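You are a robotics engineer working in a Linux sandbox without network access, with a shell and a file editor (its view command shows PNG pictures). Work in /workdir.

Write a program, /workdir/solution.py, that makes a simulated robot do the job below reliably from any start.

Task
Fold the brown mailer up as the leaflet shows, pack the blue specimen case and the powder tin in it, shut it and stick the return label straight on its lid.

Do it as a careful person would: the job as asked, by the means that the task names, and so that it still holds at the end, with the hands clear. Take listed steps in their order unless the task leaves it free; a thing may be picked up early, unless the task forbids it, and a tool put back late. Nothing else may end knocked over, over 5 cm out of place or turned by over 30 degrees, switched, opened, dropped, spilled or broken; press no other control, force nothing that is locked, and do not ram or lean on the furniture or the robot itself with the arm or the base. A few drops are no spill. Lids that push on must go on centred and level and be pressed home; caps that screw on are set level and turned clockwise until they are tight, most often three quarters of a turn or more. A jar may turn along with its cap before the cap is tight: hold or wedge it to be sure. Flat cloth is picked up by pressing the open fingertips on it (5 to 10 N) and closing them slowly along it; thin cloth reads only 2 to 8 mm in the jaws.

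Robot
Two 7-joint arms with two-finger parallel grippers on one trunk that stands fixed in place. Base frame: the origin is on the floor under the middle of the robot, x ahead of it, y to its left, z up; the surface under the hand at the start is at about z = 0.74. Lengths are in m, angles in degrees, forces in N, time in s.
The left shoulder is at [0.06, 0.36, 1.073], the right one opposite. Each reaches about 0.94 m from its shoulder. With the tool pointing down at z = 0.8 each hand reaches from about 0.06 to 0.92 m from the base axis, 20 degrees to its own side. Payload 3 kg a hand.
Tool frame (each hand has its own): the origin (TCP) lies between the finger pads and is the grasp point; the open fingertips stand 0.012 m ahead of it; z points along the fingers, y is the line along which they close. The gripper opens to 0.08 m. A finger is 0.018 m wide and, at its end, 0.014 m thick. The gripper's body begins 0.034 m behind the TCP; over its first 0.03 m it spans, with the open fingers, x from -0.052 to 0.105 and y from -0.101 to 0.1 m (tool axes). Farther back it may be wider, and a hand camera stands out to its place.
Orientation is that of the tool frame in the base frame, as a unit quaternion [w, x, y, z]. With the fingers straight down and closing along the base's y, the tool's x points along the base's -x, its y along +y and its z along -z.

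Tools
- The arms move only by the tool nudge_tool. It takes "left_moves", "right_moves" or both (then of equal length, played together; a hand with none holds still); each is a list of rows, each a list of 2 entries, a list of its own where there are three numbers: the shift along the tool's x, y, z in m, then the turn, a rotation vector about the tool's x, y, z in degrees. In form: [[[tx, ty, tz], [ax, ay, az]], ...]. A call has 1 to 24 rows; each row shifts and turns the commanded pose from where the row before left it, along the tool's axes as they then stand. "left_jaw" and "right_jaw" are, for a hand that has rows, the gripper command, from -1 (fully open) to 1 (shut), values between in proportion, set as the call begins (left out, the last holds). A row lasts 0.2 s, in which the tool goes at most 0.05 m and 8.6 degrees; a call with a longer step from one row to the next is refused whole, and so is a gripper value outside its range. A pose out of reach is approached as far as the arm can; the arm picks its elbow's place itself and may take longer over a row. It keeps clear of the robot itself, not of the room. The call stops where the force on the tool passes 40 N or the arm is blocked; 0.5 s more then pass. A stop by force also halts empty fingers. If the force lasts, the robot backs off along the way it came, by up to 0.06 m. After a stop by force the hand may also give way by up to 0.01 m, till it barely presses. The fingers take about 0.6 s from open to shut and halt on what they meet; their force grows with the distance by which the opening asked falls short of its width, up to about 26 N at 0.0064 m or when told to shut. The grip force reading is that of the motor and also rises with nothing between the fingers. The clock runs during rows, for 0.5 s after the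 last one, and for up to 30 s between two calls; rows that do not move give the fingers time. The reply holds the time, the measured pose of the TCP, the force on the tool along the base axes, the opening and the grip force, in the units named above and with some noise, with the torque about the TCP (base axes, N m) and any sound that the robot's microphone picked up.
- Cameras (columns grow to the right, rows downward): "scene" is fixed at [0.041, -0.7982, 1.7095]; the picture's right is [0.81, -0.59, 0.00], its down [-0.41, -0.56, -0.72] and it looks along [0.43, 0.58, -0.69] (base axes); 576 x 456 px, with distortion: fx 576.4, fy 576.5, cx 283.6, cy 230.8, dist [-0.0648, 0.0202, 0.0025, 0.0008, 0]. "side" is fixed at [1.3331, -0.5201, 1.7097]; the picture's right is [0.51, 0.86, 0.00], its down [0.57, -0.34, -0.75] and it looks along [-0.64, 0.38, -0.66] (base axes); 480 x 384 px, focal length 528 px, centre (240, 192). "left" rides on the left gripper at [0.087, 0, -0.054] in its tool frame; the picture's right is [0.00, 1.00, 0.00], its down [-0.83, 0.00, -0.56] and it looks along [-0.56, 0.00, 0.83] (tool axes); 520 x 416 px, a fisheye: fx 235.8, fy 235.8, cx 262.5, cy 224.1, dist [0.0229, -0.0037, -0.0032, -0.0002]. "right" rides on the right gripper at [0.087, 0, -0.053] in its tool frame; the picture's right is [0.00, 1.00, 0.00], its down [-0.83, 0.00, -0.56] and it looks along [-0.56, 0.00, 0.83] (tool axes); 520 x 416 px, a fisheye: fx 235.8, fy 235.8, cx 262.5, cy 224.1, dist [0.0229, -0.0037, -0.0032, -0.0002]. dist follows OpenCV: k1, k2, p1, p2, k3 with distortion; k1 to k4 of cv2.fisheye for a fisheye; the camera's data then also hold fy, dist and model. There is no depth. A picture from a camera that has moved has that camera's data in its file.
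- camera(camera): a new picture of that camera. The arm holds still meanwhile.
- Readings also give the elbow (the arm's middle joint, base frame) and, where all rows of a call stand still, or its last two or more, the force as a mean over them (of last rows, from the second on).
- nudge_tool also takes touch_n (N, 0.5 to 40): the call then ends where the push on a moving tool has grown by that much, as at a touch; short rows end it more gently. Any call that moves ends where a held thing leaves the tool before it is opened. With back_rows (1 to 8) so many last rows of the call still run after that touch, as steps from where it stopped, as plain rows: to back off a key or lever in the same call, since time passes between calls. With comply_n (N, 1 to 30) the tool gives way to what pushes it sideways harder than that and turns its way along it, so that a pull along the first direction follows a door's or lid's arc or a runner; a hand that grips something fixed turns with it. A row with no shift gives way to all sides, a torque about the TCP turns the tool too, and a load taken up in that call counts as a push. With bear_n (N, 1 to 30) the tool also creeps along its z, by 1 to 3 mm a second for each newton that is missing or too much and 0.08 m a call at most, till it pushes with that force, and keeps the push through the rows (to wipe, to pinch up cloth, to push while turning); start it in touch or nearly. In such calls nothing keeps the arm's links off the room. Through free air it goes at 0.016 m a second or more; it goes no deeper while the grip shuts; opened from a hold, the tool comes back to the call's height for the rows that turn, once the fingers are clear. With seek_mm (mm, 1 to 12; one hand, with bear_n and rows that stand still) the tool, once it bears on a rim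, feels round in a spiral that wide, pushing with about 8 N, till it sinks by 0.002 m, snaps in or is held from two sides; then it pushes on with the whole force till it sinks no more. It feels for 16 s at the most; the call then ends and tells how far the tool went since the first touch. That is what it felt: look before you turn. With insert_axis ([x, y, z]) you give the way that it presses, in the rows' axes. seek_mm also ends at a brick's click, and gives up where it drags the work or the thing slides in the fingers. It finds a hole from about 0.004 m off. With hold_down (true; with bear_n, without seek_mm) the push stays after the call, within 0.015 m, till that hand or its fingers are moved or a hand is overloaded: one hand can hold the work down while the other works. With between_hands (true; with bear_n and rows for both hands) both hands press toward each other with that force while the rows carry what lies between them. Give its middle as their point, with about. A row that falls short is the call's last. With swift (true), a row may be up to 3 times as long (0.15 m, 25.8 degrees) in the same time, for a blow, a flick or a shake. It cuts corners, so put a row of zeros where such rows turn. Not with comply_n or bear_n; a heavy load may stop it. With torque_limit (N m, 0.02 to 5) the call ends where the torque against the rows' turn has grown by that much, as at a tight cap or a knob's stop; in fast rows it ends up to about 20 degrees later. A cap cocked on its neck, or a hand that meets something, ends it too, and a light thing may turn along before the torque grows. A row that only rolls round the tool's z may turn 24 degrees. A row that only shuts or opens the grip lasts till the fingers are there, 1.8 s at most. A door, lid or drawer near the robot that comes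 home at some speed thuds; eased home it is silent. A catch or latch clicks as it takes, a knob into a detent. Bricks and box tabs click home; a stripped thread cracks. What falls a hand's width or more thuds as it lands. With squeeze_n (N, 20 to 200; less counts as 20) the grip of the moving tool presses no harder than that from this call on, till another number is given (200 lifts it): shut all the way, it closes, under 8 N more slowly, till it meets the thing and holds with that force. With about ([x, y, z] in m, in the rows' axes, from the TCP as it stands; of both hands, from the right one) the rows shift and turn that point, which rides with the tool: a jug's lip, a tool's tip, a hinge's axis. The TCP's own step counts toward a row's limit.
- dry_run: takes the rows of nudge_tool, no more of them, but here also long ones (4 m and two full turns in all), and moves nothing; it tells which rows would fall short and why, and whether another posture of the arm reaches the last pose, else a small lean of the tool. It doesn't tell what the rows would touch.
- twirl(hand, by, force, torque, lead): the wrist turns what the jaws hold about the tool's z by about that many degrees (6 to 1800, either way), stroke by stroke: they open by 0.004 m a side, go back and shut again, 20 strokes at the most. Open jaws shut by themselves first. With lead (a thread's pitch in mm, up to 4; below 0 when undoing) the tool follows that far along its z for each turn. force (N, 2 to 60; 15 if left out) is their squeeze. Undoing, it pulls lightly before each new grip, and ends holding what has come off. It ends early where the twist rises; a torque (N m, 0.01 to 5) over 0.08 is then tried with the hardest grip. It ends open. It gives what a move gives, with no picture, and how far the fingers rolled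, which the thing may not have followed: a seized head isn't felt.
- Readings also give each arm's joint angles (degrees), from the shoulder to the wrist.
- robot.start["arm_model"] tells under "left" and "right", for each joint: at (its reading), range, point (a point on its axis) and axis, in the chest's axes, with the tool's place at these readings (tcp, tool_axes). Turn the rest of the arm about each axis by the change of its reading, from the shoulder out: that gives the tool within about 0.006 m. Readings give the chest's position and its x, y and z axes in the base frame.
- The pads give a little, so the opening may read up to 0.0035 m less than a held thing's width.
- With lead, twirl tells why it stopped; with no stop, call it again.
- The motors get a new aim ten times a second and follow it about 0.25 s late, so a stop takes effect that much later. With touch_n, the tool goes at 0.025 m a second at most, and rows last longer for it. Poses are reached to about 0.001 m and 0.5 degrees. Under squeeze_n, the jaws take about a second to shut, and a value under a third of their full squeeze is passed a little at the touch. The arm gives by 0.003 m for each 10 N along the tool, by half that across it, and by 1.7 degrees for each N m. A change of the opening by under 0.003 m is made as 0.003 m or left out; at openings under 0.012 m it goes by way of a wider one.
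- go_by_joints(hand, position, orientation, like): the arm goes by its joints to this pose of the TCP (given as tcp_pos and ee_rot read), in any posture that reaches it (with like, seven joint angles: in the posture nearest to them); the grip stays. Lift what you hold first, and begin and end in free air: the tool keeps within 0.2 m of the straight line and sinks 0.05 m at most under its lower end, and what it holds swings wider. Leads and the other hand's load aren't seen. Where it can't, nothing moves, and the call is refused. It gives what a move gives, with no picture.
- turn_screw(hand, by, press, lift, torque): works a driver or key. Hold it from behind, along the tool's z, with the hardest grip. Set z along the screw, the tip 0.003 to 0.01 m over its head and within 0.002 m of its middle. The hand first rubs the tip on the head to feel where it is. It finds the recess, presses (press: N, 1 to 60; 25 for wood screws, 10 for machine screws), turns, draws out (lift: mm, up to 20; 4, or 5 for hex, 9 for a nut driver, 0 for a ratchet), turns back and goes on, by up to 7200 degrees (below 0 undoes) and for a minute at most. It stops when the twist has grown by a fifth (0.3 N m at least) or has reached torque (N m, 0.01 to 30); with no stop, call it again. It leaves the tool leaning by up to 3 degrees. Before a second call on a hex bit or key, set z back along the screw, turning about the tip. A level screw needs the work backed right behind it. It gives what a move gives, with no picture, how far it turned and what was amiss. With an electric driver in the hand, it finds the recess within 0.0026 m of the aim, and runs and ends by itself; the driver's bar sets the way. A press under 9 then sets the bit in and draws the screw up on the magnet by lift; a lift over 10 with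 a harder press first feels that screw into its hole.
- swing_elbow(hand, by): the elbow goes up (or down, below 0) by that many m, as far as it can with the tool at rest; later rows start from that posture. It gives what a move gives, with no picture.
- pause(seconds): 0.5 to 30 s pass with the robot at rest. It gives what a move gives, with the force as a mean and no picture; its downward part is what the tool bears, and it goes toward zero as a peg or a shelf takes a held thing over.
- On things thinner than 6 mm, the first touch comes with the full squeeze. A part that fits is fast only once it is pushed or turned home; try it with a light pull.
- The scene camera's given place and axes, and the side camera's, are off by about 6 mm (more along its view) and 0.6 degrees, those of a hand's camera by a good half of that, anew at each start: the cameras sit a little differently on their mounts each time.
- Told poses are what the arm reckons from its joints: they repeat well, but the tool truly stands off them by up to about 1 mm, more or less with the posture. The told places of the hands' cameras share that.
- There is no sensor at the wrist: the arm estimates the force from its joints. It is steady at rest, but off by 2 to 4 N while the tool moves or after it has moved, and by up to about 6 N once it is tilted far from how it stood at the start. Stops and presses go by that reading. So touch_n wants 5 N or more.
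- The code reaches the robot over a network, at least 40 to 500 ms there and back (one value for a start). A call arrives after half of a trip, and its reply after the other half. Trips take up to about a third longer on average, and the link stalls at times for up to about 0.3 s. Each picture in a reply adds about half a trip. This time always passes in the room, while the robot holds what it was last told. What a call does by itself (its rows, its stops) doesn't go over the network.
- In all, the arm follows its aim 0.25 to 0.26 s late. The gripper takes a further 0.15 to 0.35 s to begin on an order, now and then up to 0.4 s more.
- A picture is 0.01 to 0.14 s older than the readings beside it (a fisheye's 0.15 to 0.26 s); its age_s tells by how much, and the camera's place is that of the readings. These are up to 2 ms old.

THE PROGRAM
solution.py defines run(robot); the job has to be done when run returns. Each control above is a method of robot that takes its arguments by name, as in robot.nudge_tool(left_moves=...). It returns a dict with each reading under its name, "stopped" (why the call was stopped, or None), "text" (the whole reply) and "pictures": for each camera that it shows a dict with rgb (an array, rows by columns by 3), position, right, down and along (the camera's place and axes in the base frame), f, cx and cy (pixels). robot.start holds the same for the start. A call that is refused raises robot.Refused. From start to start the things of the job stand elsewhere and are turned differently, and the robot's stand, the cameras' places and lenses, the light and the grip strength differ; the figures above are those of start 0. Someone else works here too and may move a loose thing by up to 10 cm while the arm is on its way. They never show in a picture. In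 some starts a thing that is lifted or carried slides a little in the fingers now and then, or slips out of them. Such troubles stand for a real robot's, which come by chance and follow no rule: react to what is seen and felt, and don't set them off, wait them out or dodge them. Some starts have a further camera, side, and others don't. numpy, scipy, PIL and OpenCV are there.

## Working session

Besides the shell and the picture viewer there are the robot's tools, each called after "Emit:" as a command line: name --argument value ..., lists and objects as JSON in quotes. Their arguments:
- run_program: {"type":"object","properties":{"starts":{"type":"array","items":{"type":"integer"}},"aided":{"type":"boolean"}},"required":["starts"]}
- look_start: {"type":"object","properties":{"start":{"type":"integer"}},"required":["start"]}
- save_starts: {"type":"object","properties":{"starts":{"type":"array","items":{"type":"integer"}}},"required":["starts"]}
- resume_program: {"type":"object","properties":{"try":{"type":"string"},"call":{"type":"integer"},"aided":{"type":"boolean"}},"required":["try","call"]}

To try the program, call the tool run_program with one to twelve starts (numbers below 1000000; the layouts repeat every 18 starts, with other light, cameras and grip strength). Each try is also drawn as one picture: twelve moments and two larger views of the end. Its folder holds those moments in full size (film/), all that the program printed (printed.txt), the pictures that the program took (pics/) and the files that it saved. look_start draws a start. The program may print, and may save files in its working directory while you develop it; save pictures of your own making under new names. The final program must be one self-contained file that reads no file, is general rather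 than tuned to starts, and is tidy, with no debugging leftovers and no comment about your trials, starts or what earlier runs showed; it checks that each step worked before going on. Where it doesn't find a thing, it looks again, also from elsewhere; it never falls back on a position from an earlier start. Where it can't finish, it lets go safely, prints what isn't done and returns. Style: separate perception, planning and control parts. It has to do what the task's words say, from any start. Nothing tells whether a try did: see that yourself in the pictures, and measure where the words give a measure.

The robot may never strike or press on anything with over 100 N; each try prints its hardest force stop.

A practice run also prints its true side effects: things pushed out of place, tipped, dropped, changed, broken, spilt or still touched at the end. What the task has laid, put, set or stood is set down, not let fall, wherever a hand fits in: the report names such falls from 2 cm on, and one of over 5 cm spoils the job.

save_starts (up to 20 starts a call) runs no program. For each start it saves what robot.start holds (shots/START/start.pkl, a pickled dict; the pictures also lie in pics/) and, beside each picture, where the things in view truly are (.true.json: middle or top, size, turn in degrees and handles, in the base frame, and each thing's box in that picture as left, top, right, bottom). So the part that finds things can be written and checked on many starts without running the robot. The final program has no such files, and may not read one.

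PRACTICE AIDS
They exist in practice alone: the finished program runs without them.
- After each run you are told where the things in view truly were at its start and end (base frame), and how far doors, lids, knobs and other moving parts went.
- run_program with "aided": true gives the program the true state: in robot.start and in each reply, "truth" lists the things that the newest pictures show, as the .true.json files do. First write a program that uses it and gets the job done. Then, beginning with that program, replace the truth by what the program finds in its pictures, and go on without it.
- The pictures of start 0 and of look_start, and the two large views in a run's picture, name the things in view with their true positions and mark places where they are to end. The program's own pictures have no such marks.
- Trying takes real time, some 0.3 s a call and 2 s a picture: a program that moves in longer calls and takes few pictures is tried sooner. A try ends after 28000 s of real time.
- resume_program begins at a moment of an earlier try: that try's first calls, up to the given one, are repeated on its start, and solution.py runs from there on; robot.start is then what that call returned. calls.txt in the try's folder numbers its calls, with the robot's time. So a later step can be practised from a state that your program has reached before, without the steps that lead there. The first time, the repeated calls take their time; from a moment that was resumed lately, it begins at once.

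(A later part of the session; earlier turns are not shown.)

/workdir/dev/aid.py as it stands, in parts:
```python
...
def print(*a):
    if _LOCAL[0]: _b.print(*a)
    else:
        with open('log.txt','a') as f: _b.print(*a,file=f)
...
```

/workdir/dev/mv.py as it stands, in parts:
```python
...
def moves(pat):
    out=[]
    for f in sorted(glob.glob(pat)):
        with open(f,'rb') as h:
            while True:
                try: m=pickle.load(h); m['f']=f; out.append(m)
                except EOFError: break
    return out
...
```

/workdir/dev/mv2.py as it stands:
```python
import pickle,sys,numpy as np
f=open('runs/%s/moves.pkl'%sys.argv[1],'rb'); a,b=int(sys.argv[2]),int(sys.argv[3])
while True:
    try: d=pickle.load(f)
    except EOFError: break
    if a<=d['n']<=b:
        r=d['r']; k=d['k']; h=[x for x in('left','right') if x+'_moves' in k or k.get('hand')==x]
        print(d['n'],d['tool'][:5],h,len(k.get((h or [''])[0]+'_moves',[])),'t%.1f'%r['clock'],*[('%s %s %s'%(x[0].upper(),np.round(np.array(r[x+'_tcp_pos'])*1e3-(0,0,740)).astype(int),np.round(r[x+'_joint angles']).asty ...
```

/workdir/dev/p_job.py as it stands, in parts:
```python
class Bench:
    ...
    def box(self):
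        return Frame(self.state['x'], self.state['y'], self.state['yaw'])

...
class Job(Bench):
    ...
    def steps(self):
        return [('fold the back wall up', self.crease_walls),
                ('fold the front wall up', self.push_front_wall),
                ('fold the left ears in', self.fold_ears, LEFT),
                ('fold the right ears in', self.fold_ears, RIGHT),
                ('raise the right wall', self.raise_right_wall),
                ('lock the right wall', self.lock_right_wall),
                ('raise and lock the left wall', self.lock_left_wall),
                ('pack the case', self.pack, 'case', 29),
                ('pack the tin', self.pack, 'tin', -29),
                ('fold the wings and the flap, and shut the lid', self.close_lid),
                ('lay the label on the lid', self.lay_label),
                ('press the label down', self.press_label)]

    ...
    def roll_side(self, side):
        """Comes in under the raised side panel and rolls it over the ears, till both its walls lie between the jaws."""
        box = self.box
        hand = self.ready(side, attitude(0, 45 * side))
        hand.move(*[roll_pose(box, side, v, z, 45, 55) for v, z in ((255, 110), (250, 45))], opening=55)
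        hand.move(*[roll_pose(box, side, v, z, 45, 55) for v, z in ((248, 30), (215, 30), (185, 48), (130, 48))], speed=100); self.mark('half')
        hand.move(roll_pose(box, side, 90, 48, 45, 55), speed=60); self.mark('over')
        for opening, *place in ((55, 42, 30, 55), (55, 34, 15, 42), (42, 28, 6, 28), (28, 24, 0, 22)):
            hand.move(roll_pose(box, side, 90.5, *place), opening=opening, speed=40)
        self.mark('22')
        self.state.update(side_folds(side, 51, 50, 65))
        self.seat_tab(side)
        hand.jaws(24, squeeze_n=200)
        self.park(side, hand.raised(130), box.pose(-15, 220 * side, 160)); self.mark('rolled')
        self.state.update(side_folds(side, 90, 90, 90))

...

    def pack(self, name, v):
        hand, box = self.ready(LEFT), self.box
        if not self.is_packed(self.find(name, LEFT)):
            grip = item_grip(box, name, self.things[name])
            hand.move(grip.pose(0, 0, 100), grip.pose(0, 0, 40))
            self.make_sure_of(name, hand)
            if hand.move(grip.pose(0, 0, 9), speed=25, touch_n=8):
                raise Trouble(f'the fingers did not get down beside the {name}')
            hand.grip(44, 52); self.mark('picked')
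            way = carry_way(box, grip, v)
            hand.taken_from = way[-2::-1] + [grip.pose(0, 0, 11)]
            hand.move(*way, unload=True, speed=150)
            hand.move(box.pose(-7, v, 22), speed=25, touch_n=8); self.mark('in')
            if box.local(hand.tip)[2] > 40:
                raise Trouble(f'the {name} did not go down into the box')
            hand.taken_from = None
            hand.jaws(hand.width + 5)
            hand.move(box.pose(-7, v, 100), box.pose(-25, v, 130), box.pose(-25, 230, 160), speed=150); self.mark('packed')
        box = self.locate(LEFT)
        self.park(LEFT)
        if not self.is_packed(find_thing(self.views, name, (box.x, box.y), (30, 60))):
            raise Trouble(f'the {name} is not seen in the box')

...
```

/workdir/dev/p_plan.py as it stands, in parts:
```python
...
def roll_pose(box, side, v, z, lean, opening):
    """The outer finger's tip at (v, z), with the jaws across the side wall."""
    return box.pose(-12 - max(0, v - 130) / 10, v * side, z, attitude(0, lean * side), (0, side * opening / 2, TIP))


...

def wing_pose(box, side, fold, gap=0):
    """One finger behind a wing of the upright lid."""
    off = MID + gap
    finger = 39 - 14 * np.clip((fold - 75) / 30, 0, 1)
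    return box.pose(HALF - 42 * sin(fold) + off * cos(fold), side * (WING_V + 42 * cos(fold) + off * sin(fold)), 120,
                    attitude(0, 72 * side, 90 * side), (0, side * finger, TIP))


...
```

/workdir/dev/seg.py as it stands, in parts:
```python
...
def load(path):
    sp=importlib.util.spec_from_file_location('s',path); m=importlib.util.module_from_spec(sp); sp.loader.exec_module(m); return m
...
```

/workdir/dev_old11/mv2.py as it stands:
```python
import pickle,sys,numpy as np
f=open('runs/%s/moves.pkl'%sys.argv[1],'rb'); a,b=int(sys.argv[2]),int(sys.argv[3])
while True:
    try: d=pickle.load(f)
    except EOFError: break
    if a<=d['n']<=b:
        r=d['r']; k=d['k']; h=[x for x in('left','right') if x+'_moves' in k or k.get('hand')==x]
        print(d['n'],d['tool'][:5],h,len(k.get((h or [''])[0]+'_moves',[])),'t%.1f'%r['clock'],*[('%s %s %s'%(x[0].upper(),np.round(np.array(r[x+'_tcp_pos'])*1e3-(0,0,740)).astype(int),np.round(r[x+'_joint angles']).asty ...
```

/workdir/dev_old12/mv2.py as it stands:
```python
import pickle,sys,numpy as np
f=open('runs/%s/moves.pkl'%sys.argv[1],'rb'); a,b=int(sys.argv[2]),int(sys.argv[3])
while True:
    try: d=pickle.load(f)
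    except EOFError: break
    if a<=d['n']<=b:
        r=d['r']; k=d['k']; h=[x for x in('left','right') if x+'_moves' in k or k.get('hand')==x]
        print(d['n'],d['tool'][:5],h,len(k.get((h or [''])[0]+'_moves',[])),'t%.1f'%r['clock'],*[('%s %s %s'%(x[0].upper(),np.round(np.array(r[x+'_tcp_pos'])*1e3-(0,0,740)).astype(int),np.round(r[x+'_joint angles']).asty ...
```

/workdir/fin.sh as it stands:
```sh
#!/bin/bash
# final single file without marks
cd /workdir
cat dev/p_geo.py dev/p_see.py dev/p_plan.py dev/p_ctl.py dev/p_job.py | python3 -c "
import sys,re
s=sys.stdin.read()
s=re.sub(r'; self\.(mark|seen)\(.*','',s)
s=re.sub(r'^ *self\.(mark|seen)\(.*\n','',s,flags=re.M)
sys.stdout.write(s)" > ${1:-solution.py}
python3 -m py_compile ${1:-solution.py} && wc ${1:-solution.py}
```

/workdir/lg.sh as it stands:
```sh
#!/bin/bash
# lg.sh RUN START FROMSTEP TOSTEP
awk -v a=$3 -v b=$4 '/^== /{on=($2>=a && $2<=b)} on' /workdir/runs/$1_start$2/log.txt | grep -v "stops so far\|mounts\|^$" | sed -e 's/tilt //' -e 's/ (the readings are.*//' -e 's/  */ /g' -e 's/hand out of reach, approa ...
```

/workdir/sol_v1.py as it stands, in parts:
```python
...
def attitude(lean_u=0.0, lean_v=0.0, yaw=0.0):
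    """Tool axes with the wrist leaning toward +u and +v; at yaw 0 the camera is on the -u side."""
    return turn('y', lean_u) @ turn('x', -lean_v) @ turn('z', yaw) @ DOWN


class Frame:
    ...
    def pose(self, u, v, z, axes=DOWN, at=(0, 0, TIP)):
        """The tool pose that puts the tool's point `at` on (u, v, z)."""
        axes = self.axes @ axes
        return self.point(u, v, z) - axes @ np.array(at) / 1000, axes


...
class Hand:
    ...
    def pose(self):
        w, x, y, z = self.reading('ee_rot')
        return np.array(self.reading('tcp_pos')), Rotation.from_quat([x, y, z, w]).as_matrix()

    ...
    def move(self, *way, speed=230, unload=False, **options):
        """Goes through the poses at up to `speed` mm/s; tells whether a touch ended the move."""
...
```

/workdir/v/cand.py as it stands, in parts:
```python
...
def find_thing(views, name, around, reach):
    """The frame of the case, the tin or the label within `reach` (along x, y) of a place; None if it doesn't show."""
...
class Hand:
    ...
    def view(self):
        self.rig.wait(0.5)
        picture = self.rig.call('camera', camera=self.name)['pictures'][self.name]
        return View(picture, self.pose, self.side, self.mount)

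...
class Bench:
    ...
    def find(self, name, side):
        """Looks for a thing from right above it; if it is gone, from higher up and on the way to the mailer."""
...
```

Emit:
resume_program --try "065_start245" --call 336 --aided true

```text
start 245: the program ran to its end; ended at 633 s after 5 calls; force stops 0; side effects: parcel lid is still touched; parcel right dust is still touched; parcel left dust is still touched; picture: runs/066_start245/film.png
truly, at the start (base frame, m): brown mailer middle [0.587, -0.006, 0.741], turned -110.0 degrees; blue specimen case middle [0.643, 0.397, 0.749], turned -63.0 degrees; brown mailer inside top [0.591, -0.008, 0.743], turned -110.0 degrees; powder tin middle [0.749, 0.349, 0.749], turned -127.0 degrees; return label middle [0.67, -0.256, 0.816], turned -96.0 degrees; brown mailer left front ear middle [0.547, 0.123, 0.741], turned to -0.0 degrees (shut 90.0, open 0.0); label feeder middle [0.713, -0.261, 0.777], turned -96.0 degrees; brown mailer left inner wall middle [0.651, 0.171, 0.741], turned to -0.0 degrees (shut 90.0, open 0.0); brown mailer right wall top middle [0.534, -0.152, 0.741], turned to -0.0 degrees (shut 90.0, open 0.0); brown mailer right inner wall middle [0.522, -0.184, 0.741], turned to -0.0 degrees (shut 90.0, open 0.0); brown mailer right back ear middle [0.627, -0.135, 0.741], turned to 0.0 degrees (shut 90.0, open 0.0); brown mailer left wall top middle [0.64, 0.139, 0.741], turned to -0.0 degrees (shut 90.0, open 0.0); brown mailer right outer wall middle [0.546, -0.119, 0.741], turned to -0.0 degrees (shut 90.0, open 0.0); brown mailer left outer wall middle [0.628, 0.107, 0.741], turned to -0.0 degrees (shut 90.0, open 0.0); brown mailer right lid wing middle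 [0.707, -0.156, 0.741], turned to 0.0 degrees (shut 90.0, open 0.0); brown mailer right front ear middle [0.473, -0.079, 0.741], turned to -0.0 degrees (shut 90.0, open 0.0)
truly, at the end (base frame, m): brown mailer middle [0.518, 0.087, 0.742], turned -92.0 degrees; blue specimen case middle [0.521, 0.117, 0.752], turned -2.0 degrees; brown mailer inside top [0.522, 0.087, 0.743], turned -92.0 degrees; powder tin middle [0.508, 0.061, 0.752], turned -129.0 degrees; return label middle [0.67, -0.256, 0.816], turned -96.0 degrees; brown mailer right lid wing middle [0.565, 0.031, 0.854], turned to 172.0 degrees (shut 90.0, open 0.0); brown mailer left lid wing middle [0.557, 0.146, 0.854], turned to 136.3 degrees (shut 90.0, open 0.0); brown mailer lid middle [0.57, 0.085, 0.854], turned to -0.4 degrees (shut 90.0, open 0.0); brown mailer left wall top middle [0.522, 0.173, 0.804], turned to 94.1 degrees (shut 90.0, open 0.0); brown mailer tuck flap middle [0.544, 0.086, 0.914], turned to 69.7 degrees (shut 90.0, open 0.0); brown mailer right wall top middle [0.515, 0.002, 0.804], turned to 90.6 degrees (shut 90.0, open 0.0); brown mailer left back ear middle [0.551, 0.171, 0.772], turned to 89.5 degrees (shut 90.0, open 0.0); brown mailer right back ear middle [0.544, 0.001, 0.772], turned to 89.4 degrees (shut 90.0, open 0.0); brown mailer left inner wall middle [0.521, 0.169, 0.773], turned to 85.3 degrees (shut 90.0, open 0.0); brown mailer left outer wall middle [0.522, 0.176, 0.773], turned to 89.6 degrees (shut 90.0, open 0.0); brown mailer right inner wall middle [0.515, 0.006, 0.774], turned to 88.8 degrees (shut 90.0, open 0.0)
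truly, parts that move: brown mailer left front ear turns from 90 (shut) to 0 (open) degrees: -0 at the start, -2.9 to 147.7 on the way, 89.4 at the end; brown mailer left inner wall turns from 90 (shut) to 0 (open) degrees: -0 at the start, -0 to 109.5 on the way, 85.3 at the end; brown mailer right wall top turns from 90 (shut) to 0 (open) degrees: -0 at the start, -0 to 99.3 on the way, 90.6 at the end; brown mailer right inner wall turns from 90 (shut) to 0 (open) degrees: -0 at the start, -0 to 110.1 on the way, 88.8 at the end; brown mailer right back ear turns from 90 (shut) to 0 (open) degrees: 0 at the start, 0 to 155.7 on the way, 89.4 at the end; brown mailer left wall top turns from 90 (shut) to 0 (open) degrees: -0 at the start, -0.5 to 98.7 on the way, 94.1 at the end; brown mailer right outer wall turns from 90 (shut) to 0 (open) degrees: -0 at the start, -3.3 to 90.4 on the way, 89.6 at the end; brown mailer left outer wall turns from 90 (shut) to 0 (open) degrees: -0 at the start, -3 to 90.4 on the way, 89.6 at the end
start [('iler', [0.518, 0.088, 0.741], -92.0, 0), (' tin', [0.508, 0.061, 0.752], -128.0, 0), ('case', [0.521, 0.117, 0.752], -2.0, 0)] [1.1, -1.1, 3.9] [1.5, 5.6, 1.8]
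337 [('iler', [0.519, 0.088, 0.742], -93.0, 0), (' tin', [0.508, 0.062, 0.752], -129.0, 0), ('case', [0.522, 0.117, 0.752], -3.0, 0)] [0.7, -0.7, -0.2] [2.8, 2.8, 1.4]
338 [('iler', [0.519, 0.088, 0.742], -93.0, 0), (' tin', [0.508, 0.062, 0.752], -129.0, 0), ('case', [0.523, 0.117, 0.752], -3.0, 0)] [0.5, -0.6, -1.3] [2.7, 2.4, 1.4]
339 [('iler', [0.519, 0.088, 0.742], -93.0, 0), (' tin', [0.508, 0.062, 0.752], -130.0, 0), ('case', [0.523, 0.117, 0.752], -3.0, 0)] [0.3, 1.4, -2.0] [2.5, 1.3, 0.6]
340 [('iler', [0.519, 0.088, 0.742], -93.0, 0), (' tin', [0.508, 0.062, 0.752], -130.0, 0), ('case', [0.523, 0.117, 0.752], -3.0, 0)] [0.0, 1.5, -0.4] [1.1, 0.7, 0.8]
341 [('iler', [0.518, 0.087, 0.742], -92.0, 0), (' tin', [0.508, 0.061, 0.752], -129.0, 0), ('case', [0.521, 0.117, 0.752], -2.0, 0)] [1.0, 4.2, -0.3] [1.9, -1.1, 0.5]
```

```bash
cd /workdir; for s in 248 249; do echo "# $s"; grep -B2 -A1 "STOP.*limit" runs/065_start$s/log.txt | sed -e 's/  */ /g' -e 's/(the readings.*//' | cut -c1-190; done; python3 - <<'E'
import pickle,glob,numpy as np
for f in sorted(glob.glob('runs/05[458]_start*/moves.pkl')+glob.glob('runs/065_start*/moves.pkl')):
    h=open(f,'rb'); prev=None
    while True:
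        try: d=pickle.load(h)
        except EOFError: break
        st=d['r']['stopped'] or ''
        if 'limit' in st:
            k=d['k']; print(f[5:-10],d['n'],st[8:30],{a:(len(b) if isinstance(b,list) else b) for a,b in k.items()},st[st.find('limit'):][6:14],np.round(d['r']['left_ft_force']))
E
```

```text
# 248
bear t492 c230 448 -48 0.3 tilt 0 row=90 riw=95 rfe=90 rwt=85 rbe=90 lbe=90 lfe=84 fw=86 F [ 1 2 20] [ -6 -12 29] w 44.2 9.4 z 70.0 20.0
 * nudge stops so far: 1, the hardest at 49 N
 STOP stopped in row 1 (right hand): the force on the tool passed its limit at 49 N 
 * nudge stops so far: 1, the hardest at 49 N
# 249
 SEEN 2 locate q=0.95 err -1.2 -0.8 0.5 
 * nudge stops so far: 1, the hardest at 40 N
 STOP stopped in row 19 (left hand): the force on the tool passed its limit at 40 N 
 * nudge stops so far: 1, the hardest at 40 N
--
 * nudge stops so far: 1, the hardest at 40 N
 * nudge stops so far: 2, the hardest at 40 N
 STOP stopped in row 3 (left hand): the force on the tool passed its limit at 40 N 
trouble t488 c263 449 106 -0.0 tilt 0 rfe=89 rwt=94 riw=86 fw=89 row=90 rbe=89 bw=89 low=45 F [-1 0 0] [-2 -2 1] w 55.1 2.9 z 49.5 42.4
054_start1 252 in row 5 (right hand): {'right_moves': 5} at 40 N  [ 1.  1. -2.]
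054_start1 354 in row 1 (left hand):  {'left_moves': 1} at 41 N  [-0.  1.  0.]
054_start1 417 in row 1 (left hand):  {'left_moves': 1} at 41 N  [ 0.  0. -1.]
055_start19 90 in row 2 (left hand):  {'right_moves': 8} at 148 N [-2. -0.  1.]
055_start19 121 in row 7 (right hand): {'right_moves': 12, 'right_jaw': -1.0} at 54 N  [ 1.  0. -1.]
055_start19 152 in row 6 (right hand): {'right_moves': 12, 'right_jaw': -1.0} at 50 N  [ 0. -1.  2.]
055_start19 183 in row 7 (right hand): {'right_moves': 12, 'right_jaw': -1.0} at 58 N  [-0. -0. -0.]
058_start27 39 in row 18 (left hand): {'left_moves': 18, 'bear_n': 20} at 40 N  [ 1. -0.  0.]
058_start33 39 in row 6 (left hand):  {'left_moves': 19, 'bear_n': 20} at 40 N  [-2. -0. -0.]
065_start245 369 in row 4 (right hand): {'right_moves': 4} at 40 N  [3. 2. 1.]
065_start248 231 in row 1 (right hand): {'right_moves': 3, 'right_jaw': 0.65} at 49 N  [-2.  1.  2.]
065_start249 39 in row 19 (left hand): {'left_moves': 19, 'bear_n': 20} at 40 N  [-0. -0.  1.]
065_start249 263 in row 3 (left hand):  {'left_moves': 8} at 40 N  [-1. -0. -0.]
```

```bash
cd /workdir && python3 dev/mv2.py 065_start249 259 264 0 | cut -c1-75; ./lg.sh 065 249 7 8 170 | grep -v "^ J" | head -24; python3 - <<'E'
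import pickle,numpy as np
h=open('runs/065_start249/moves.pkl','rb')
while True:
    try: d=pickle.load(h)
    except EOFError: break
    if d['n']==263: print(np.round(np.array(d['k']['left_moves'])[:,0]*1000,1).tolist(), d['r']['stopped'])
E
```

```text
259 pause [] 0 t479.1 L [367 211  54] [  0  12  13 158  91  41  14] R [396 
260 nudge ['left'] 15 t482.8 L [541 359 188] [-12   9  -2 132  51  64  42] 
261 go_by ['left'] 0 t485.7 L [540 360 189] [-15   9   2 133  50  63 -48] R
262 nudge ['left'] 5 t487.4 L [426 345  74] [-15  13   3 150  63  50 -68] R
263 nudge ['left'] 8 t488.5 L [426 341  58] [-15  16   3 149  65  49 -70] R
264 nudge ['left'] 3 t490.1 L [426 341  58] [-15  16   3 149  65  49 -70] R
== 7 do(7)
 SEEN 17 locate q=0.94 err -0.0 0.8 -0.0 fw=84/-99 bw=89/-99 l=-0/-0 lfe=90/-99 lbe=88/-99 rfe=81/89 rbe=88/89 row=89/90 rwt=90/94 riw=90/86
holding t461 c249 450 105 0.0 0 rfe=89 rwt=94 riw=86 fw=88 row=90 rbe=89 bw=89 lfe=81 lbe=87 F [-1 0 1] [-2 -1 9] w 45.0 2.9 z 180.1 42.7
under t468 c253 454 105 -0.0 22 rfe=89 rwt=94 riw=86 row=90 fw=90 rbe=89 liw=5 lwt=5 bw=89 low=8 F [-1 1 0] [-3 -2 1] w 79.9 2.9 z 38.7 78.8
68 t473 c256 449 106 -0.0 1 rfe=89 rwt=94 riw=86 fw=89 row=90 liw=6 rbe=89 lwt=7 lfe=87 low=62 bw=89 F [-1 1 0] [-1 0 9] w 79.9 2.9 z 92.1 42.6
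up t479 c259 449 106 0.3 1 rfe=89 rwt=94 riw=86 lfe=89 fw=89 row=90 low=89 rbe=89 lbe=89 F [0 0 0] [-2 -1 6] w 79.9 2.9 z 45.8 42.6
back t483 c260 449 105 0.0 1 rfe=89 rwt=94 riw=86 fw=89 row=90 rbe=89 bw=89 lfe=84 lbe=87 F [-1 0 0] [-1 0 8] w 79.9 2.9 z 179.5 42.5
 STOP stopped in row 3 (left hand): the force on the tool passed its limit at 40 N
trouble t488 c263 449 106 -0.0 0 rfe=89 rwt=94 riw=86 fw=89 row=90 rbe=89 bw=89 low=45 F [-1 0 0] [-2 -2 1] w 55.1 2.9 z 49.5 42.4
Trouble: the left hand was stopped in row 3 (left hand): the force on the tool passed its limit at 40 N
 SEEN 18 locate q=0.94 err -0.8 -0.3 0.3 fw=87/-99 bw=90/-99 l=-2/-0 lfe=91/84 lbe=88/87 low=44/45 lwt=1/1 liw=3/1 rfe=81/-99 rbe=88/-99 row=88/-99 rwt=90/94 riw=90/-99
 SEEN 19 locate q=0.96 err -0.6 1.4 -0.2 fw=85/-99 bw=89/-99 l=-0/-0 lfe=92/-99 lbe=88/-99 low=42/-99 lwt=2/1 liw=4/1 rfe=80/89 rbe=88/89 row=86/90 rwt=90/94 riw=90/86
 SEEN 20 locate q=0.95 err -1.0 1.7 -0.2 fw=86/-99 bw=88/-99 l=0/-0 lfe=92/-99 lbe=88/-99 low=40/-99 lwt=3/1 liw=5/1 rfe=80/89 rbe=88/89 row=86/90 rwt=90/94 riw=90/86
holding t525 c289 448 105 0.0 0 rfe=89 riw=86 rwt=94 fw=89 row=90 rbe=89 bw=89 lfe=84 lbe=87 F [-1 0 0] [-1 -3 7] w 79.9 2.9 z 180.5 41.5
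half t532 c292 448 105 -0.7 0 lwt=6 rfe=89 liw=5 low=90 lfe=90 riw=86 rwt=94 fw=88 row=90 lbe=90 F [-1 1 0] [-1 -2 8] w 54.7 2.9 z 67.5 41.5
over t534 c293 448 104 -0.6 0 lwt=48 liw=12 rfe=89 low=90 lfe=90 riw=86 rwt=94 lbe=90 fw=88 row=90 F [0 3 2] [-1 -2 8] w 54.9 2.9 z 67.7 41.5
22 t540 c297 448 106 -0.3 0 low=90 liw=62 lfe=89 lwt=99 rfe=89 lbe=89 riw=86 rwt=94 fw=88 row=90 rbe=89 F [ 0 -3 2] [-1 -1 7] w 29.0 2.9 z 23.5 41.4
pinch t544 c298 448 107 0.3 1 liw=109 low=90 lfe=90 lwt=71 rfe=89 lbe=90 riw=86 rwt=94 fw=88 row=90 rbe=89 F [ 0 -3 -3] [-2 2 5] w 9.4 2.9 z 27.1 41.8
 * nudge heard: click
bear t546 c299 448 107 -0.3 0 low=90 liw=90 lfe=89 lwt=91 lbe=90 rfe=89 riw=86 rwt=94 fw=88 row=90 rbe=89 F [-7 2 33] [0 4 5] w 9.5 2.9 z 19.5 41.5
palm t551 c301 448 106 -0.0 0 low=90 liw=89 lfe=90 lwt=91 lbe=90 rfe=89 riw=86 rwt=94 fw=88 row=90 rbe=89 F [-7 1 30] [0 3 3] w 14.6 2.9 z 19.4 41.5
rolled t557 c303 447 106 0.0 0 rfe=89 riw=86 rwt=94 fw=89 row=90 rbe=89 bw=89 lfe=89 liw=89 F [0 0 1] [-3 0 6] w 24.5 2.9 z 181.2 41.6
 SEEN 21 locate q=0.95 err 0.2 1.1 0.1 fw=87/-99 bw=90/-99 l=-2/-0 lfe=92/89 lbe=88/89 low=89/90 lwt=90/91 liw=90/89 rfe=80/-99 rbe=88/-99 row=86/-99 rwt=91/94 riw=90/-99
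== 8 do(8)
[[0.0, 9.7, 12.1], [-1.7, -11.7, 11.7], [-1.7, -11.7, 11.7], [-1.5, -17.0, 4.2], [-1.5, -17.0, 4.2], [-1.8, -13.0, 13.0], [-1.8, -13.0, 13.0], [-1.8, -13.0, 13.0]] stopped in row 3 (left hand): the force on the tool passed its limit at 40 N (the readings are from after the stop); the commanded pose is now the measured one
```

```bash
cd /workdir; cat > dev/nudged.py <<'E'
import sys,glob,json,numpy as np
sys.path.insert(0,'dev'); import seg
S=seg.load('v/cand.py')
for d in sys.argv[1:]:
    n=int(d.split('start')[1]); T={}
    for p in glob.glob(f'shots/{n%18}/pics/*.true.json'):
        T.update({t['name']:t for t in json.load(open(p))['things']})
    out=f'{n} L{n%18}'
    for p in sorted(glob.glob(d+'/pics/*_left.png')):
        j=json.load(open(p[:-4]+'.json'))
        if int(p.split('/')[-1][:3])<250 or abs(j['position'][2]-0.954)>0.006 or j['along'][1]>-0.5: continue
        v=seg.view(S,p)
        for k,name in (('case','blue specimen case'),('tin','powder tin')):
            x,y=np.array(T[name]['centre'][:2])*1000
            f=S.find_thing([v],k,(x,y),(40,40))
            out+=f' | {k} '+('%d %d'%(f.x-x,f.y-y)+(' yaw %d'%(f.yaw-T[name]['yaw']) if k=='case' else '') if f else '?')
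        break
    print(out)
E
python3 dev/nudged.py runs/059_start* runs/06[015]_start*
```

```text
100 L10 | case -4 0 yaw 1 | tin -7 -1
101 L11 | case 2 2 yaw 0 | tin 3 0
102 L12 | case 3 -3 yaw 4 | tin -6 6
103 L13 | case -1 1 yaw 0 | tin -4 -1
104 L14 | case 0 2 yaw 1 | tin -1 0
105 L15 | case 11 -14 yaw 9 | tin 2 6
106 L16 | case 1 5 yaw 0 | tin -6 3
107 L17 | case 5 5 yaw 1 | tin 7 5
108 L0 | case 0 5 yaw -1 | tin -1 3
109 L1 | case 0 4 yaw 0 | tin -3 -1
110 L2 | case -2 0 yaw 0 | tin -4 -2
111 L3 | case 0 7 yaw 1 | tin -1 6
112 L4 | case 0 1 yaw 0 | tin 1 1
113 L5 | case 0 2 yaw 0 | tin 0 2
114 L6 | case 0 2 yaw 1 | tin 5 3
115 L7 | case -1 1 yaw 1 | tin -4 0
116 L8 | case 0 1 yaw 0 | tin -1 -1
117 L9 | case 0 4 yaw 0 | tin -3 0
234 L0 | case 2 1 yaw 0 | tin 3 1
237 L3 | case 1 -2 yaw 0 | tin 1 -2
245 L11 | case -2 0 yaw 0 | tin -1 -3
248 L14 | case 1 1 yaw 0 | tin 1 2
249 L15 | case 4 -21 yaw 8 | tin -8 0
```

```bash
cd /workdir && python3 - <<'E'
p='dev/p_job.py'
s=open(p).read()
def rep(a,b):
    global s
    assert s.count(a)==1,(a,s.count(a)); s=s.replace(a,b)
rep("hand.move(*[roll_pose(box, side, v, z, 45, 55) for v, z in ((248, 30), (215, 30), (185, 48), (130, 48))], speed=100)",
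    "hand.move(*[roll_pose(box, side, *place, 55) for place in ((248, 30, 35), (215, 30, 35), (185, 48, 45), (130, 48, 45))],\n                  speed=100)")
rep("self.pack, 'case', 29)","self.pack, 'case', 29, 4)")
rep("self.pack, 'tin', -29)","self.pack, 'tin', -29, 10)")
rep("def pack(self, name, v):","def pack(self, name, v, lean):")
rep("hand.move(box.pose(-7, v, 22), speed=25, touch_n=8)","hand.move(release_pose(box, v, lean), speed=25, touch_n=8)")
open(p,'w').write(s)
p='dev/p_plan.py'
s=open(p).read()
rep('''def wing_pose(''','''def release_pose(box, v, lean):
    """The more the hand leans away from the lid, the farther back it sets a thing; the flap needs room in front."""
    return box.pose(1.1 * lean - 7, v, 22 + 0.4 * lean, attitude(-lean))


def wing_pose(''')
open(p,'w').write(s)
E
./fin.sh && diff sol_v1.py solution.py | grep -c '^[<>]'; timeout 550 python3 dev/ks.py 'range(18)' ':' 2>&1 | tail -20 | cut -c1-170; ./fin.sh
```

```text
 1378  7850 64257 solution.py
48
L15 site 448 105 t=478
   1 do(1): Ljump=-32
   2 do(2): Ljump=-32
   3 do(3): Llim=7(j4=167)
   4 do(4): Llim=8(j4=166)
   5 do(5): Llim=8(j4=166)
   6 do(6): Lsink=-35
   7 do(7): Lbox=18(l6)
   8 do(8): Lbox=19(l6) TROUBLE the case is not seen in the box
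L16 site 448 49 t=480
   1 do(1): Ljump=-24 Rjump=-24
   2 do(2): Ljump=-24
   6 do(6): Lsink=-37
   7 do(7): Lbox=18(l6)
   8 do(8): Lbox=19(l6) TROUBLE the case is not seen in the box
L17 site 448 -15 t=476
   1 do(1): Rjump=-30
   6 do(6): Lsink=-39
   7 do(7): Lbox=18(l6)
   8 do(8): Lbox=19(l6) TROUBLE the case is not seen in the box
 1378  7850 64257 solution.py
```

```bash
cd /workdir; ls; wc -l solution.py sol_v1.py; cat fin.sh; ls runs | tail -5
```

```text
__pycache__
b.sh
dev
dev_old11
dev_old12
dev_old5
dev_old7
dev_old9
fin.sh
lg.sh
lt.sh
pics
runs
shots
sol_v1.py
solution.py
st
start0
v
  1378 solution.py
  1366 sol_v1.py
  2744 total
#!/bin/bash
# final single file without marks
cd /workdir
cat dev/p_geo.py dev/p_see.py dev/p_plan.py dev/p_ctl.py dev/p_job.py | python3 -c "
import sys,re
s=sys.stdin.read()
s=re.sub(r'; self\.(mark|seen)\(.*','',s)
s=re.sub(r'^ *self\.(mark|seen)\(.*\n','',s,flags=re.M)
sys.stdout.write(s)" > ${1:-solution.py}
python3 -m py_compile ${1:-solution.py} && wc ${1:-solution.py}
065_start237
065_start245
065_start248
065_start249
066_start245
```

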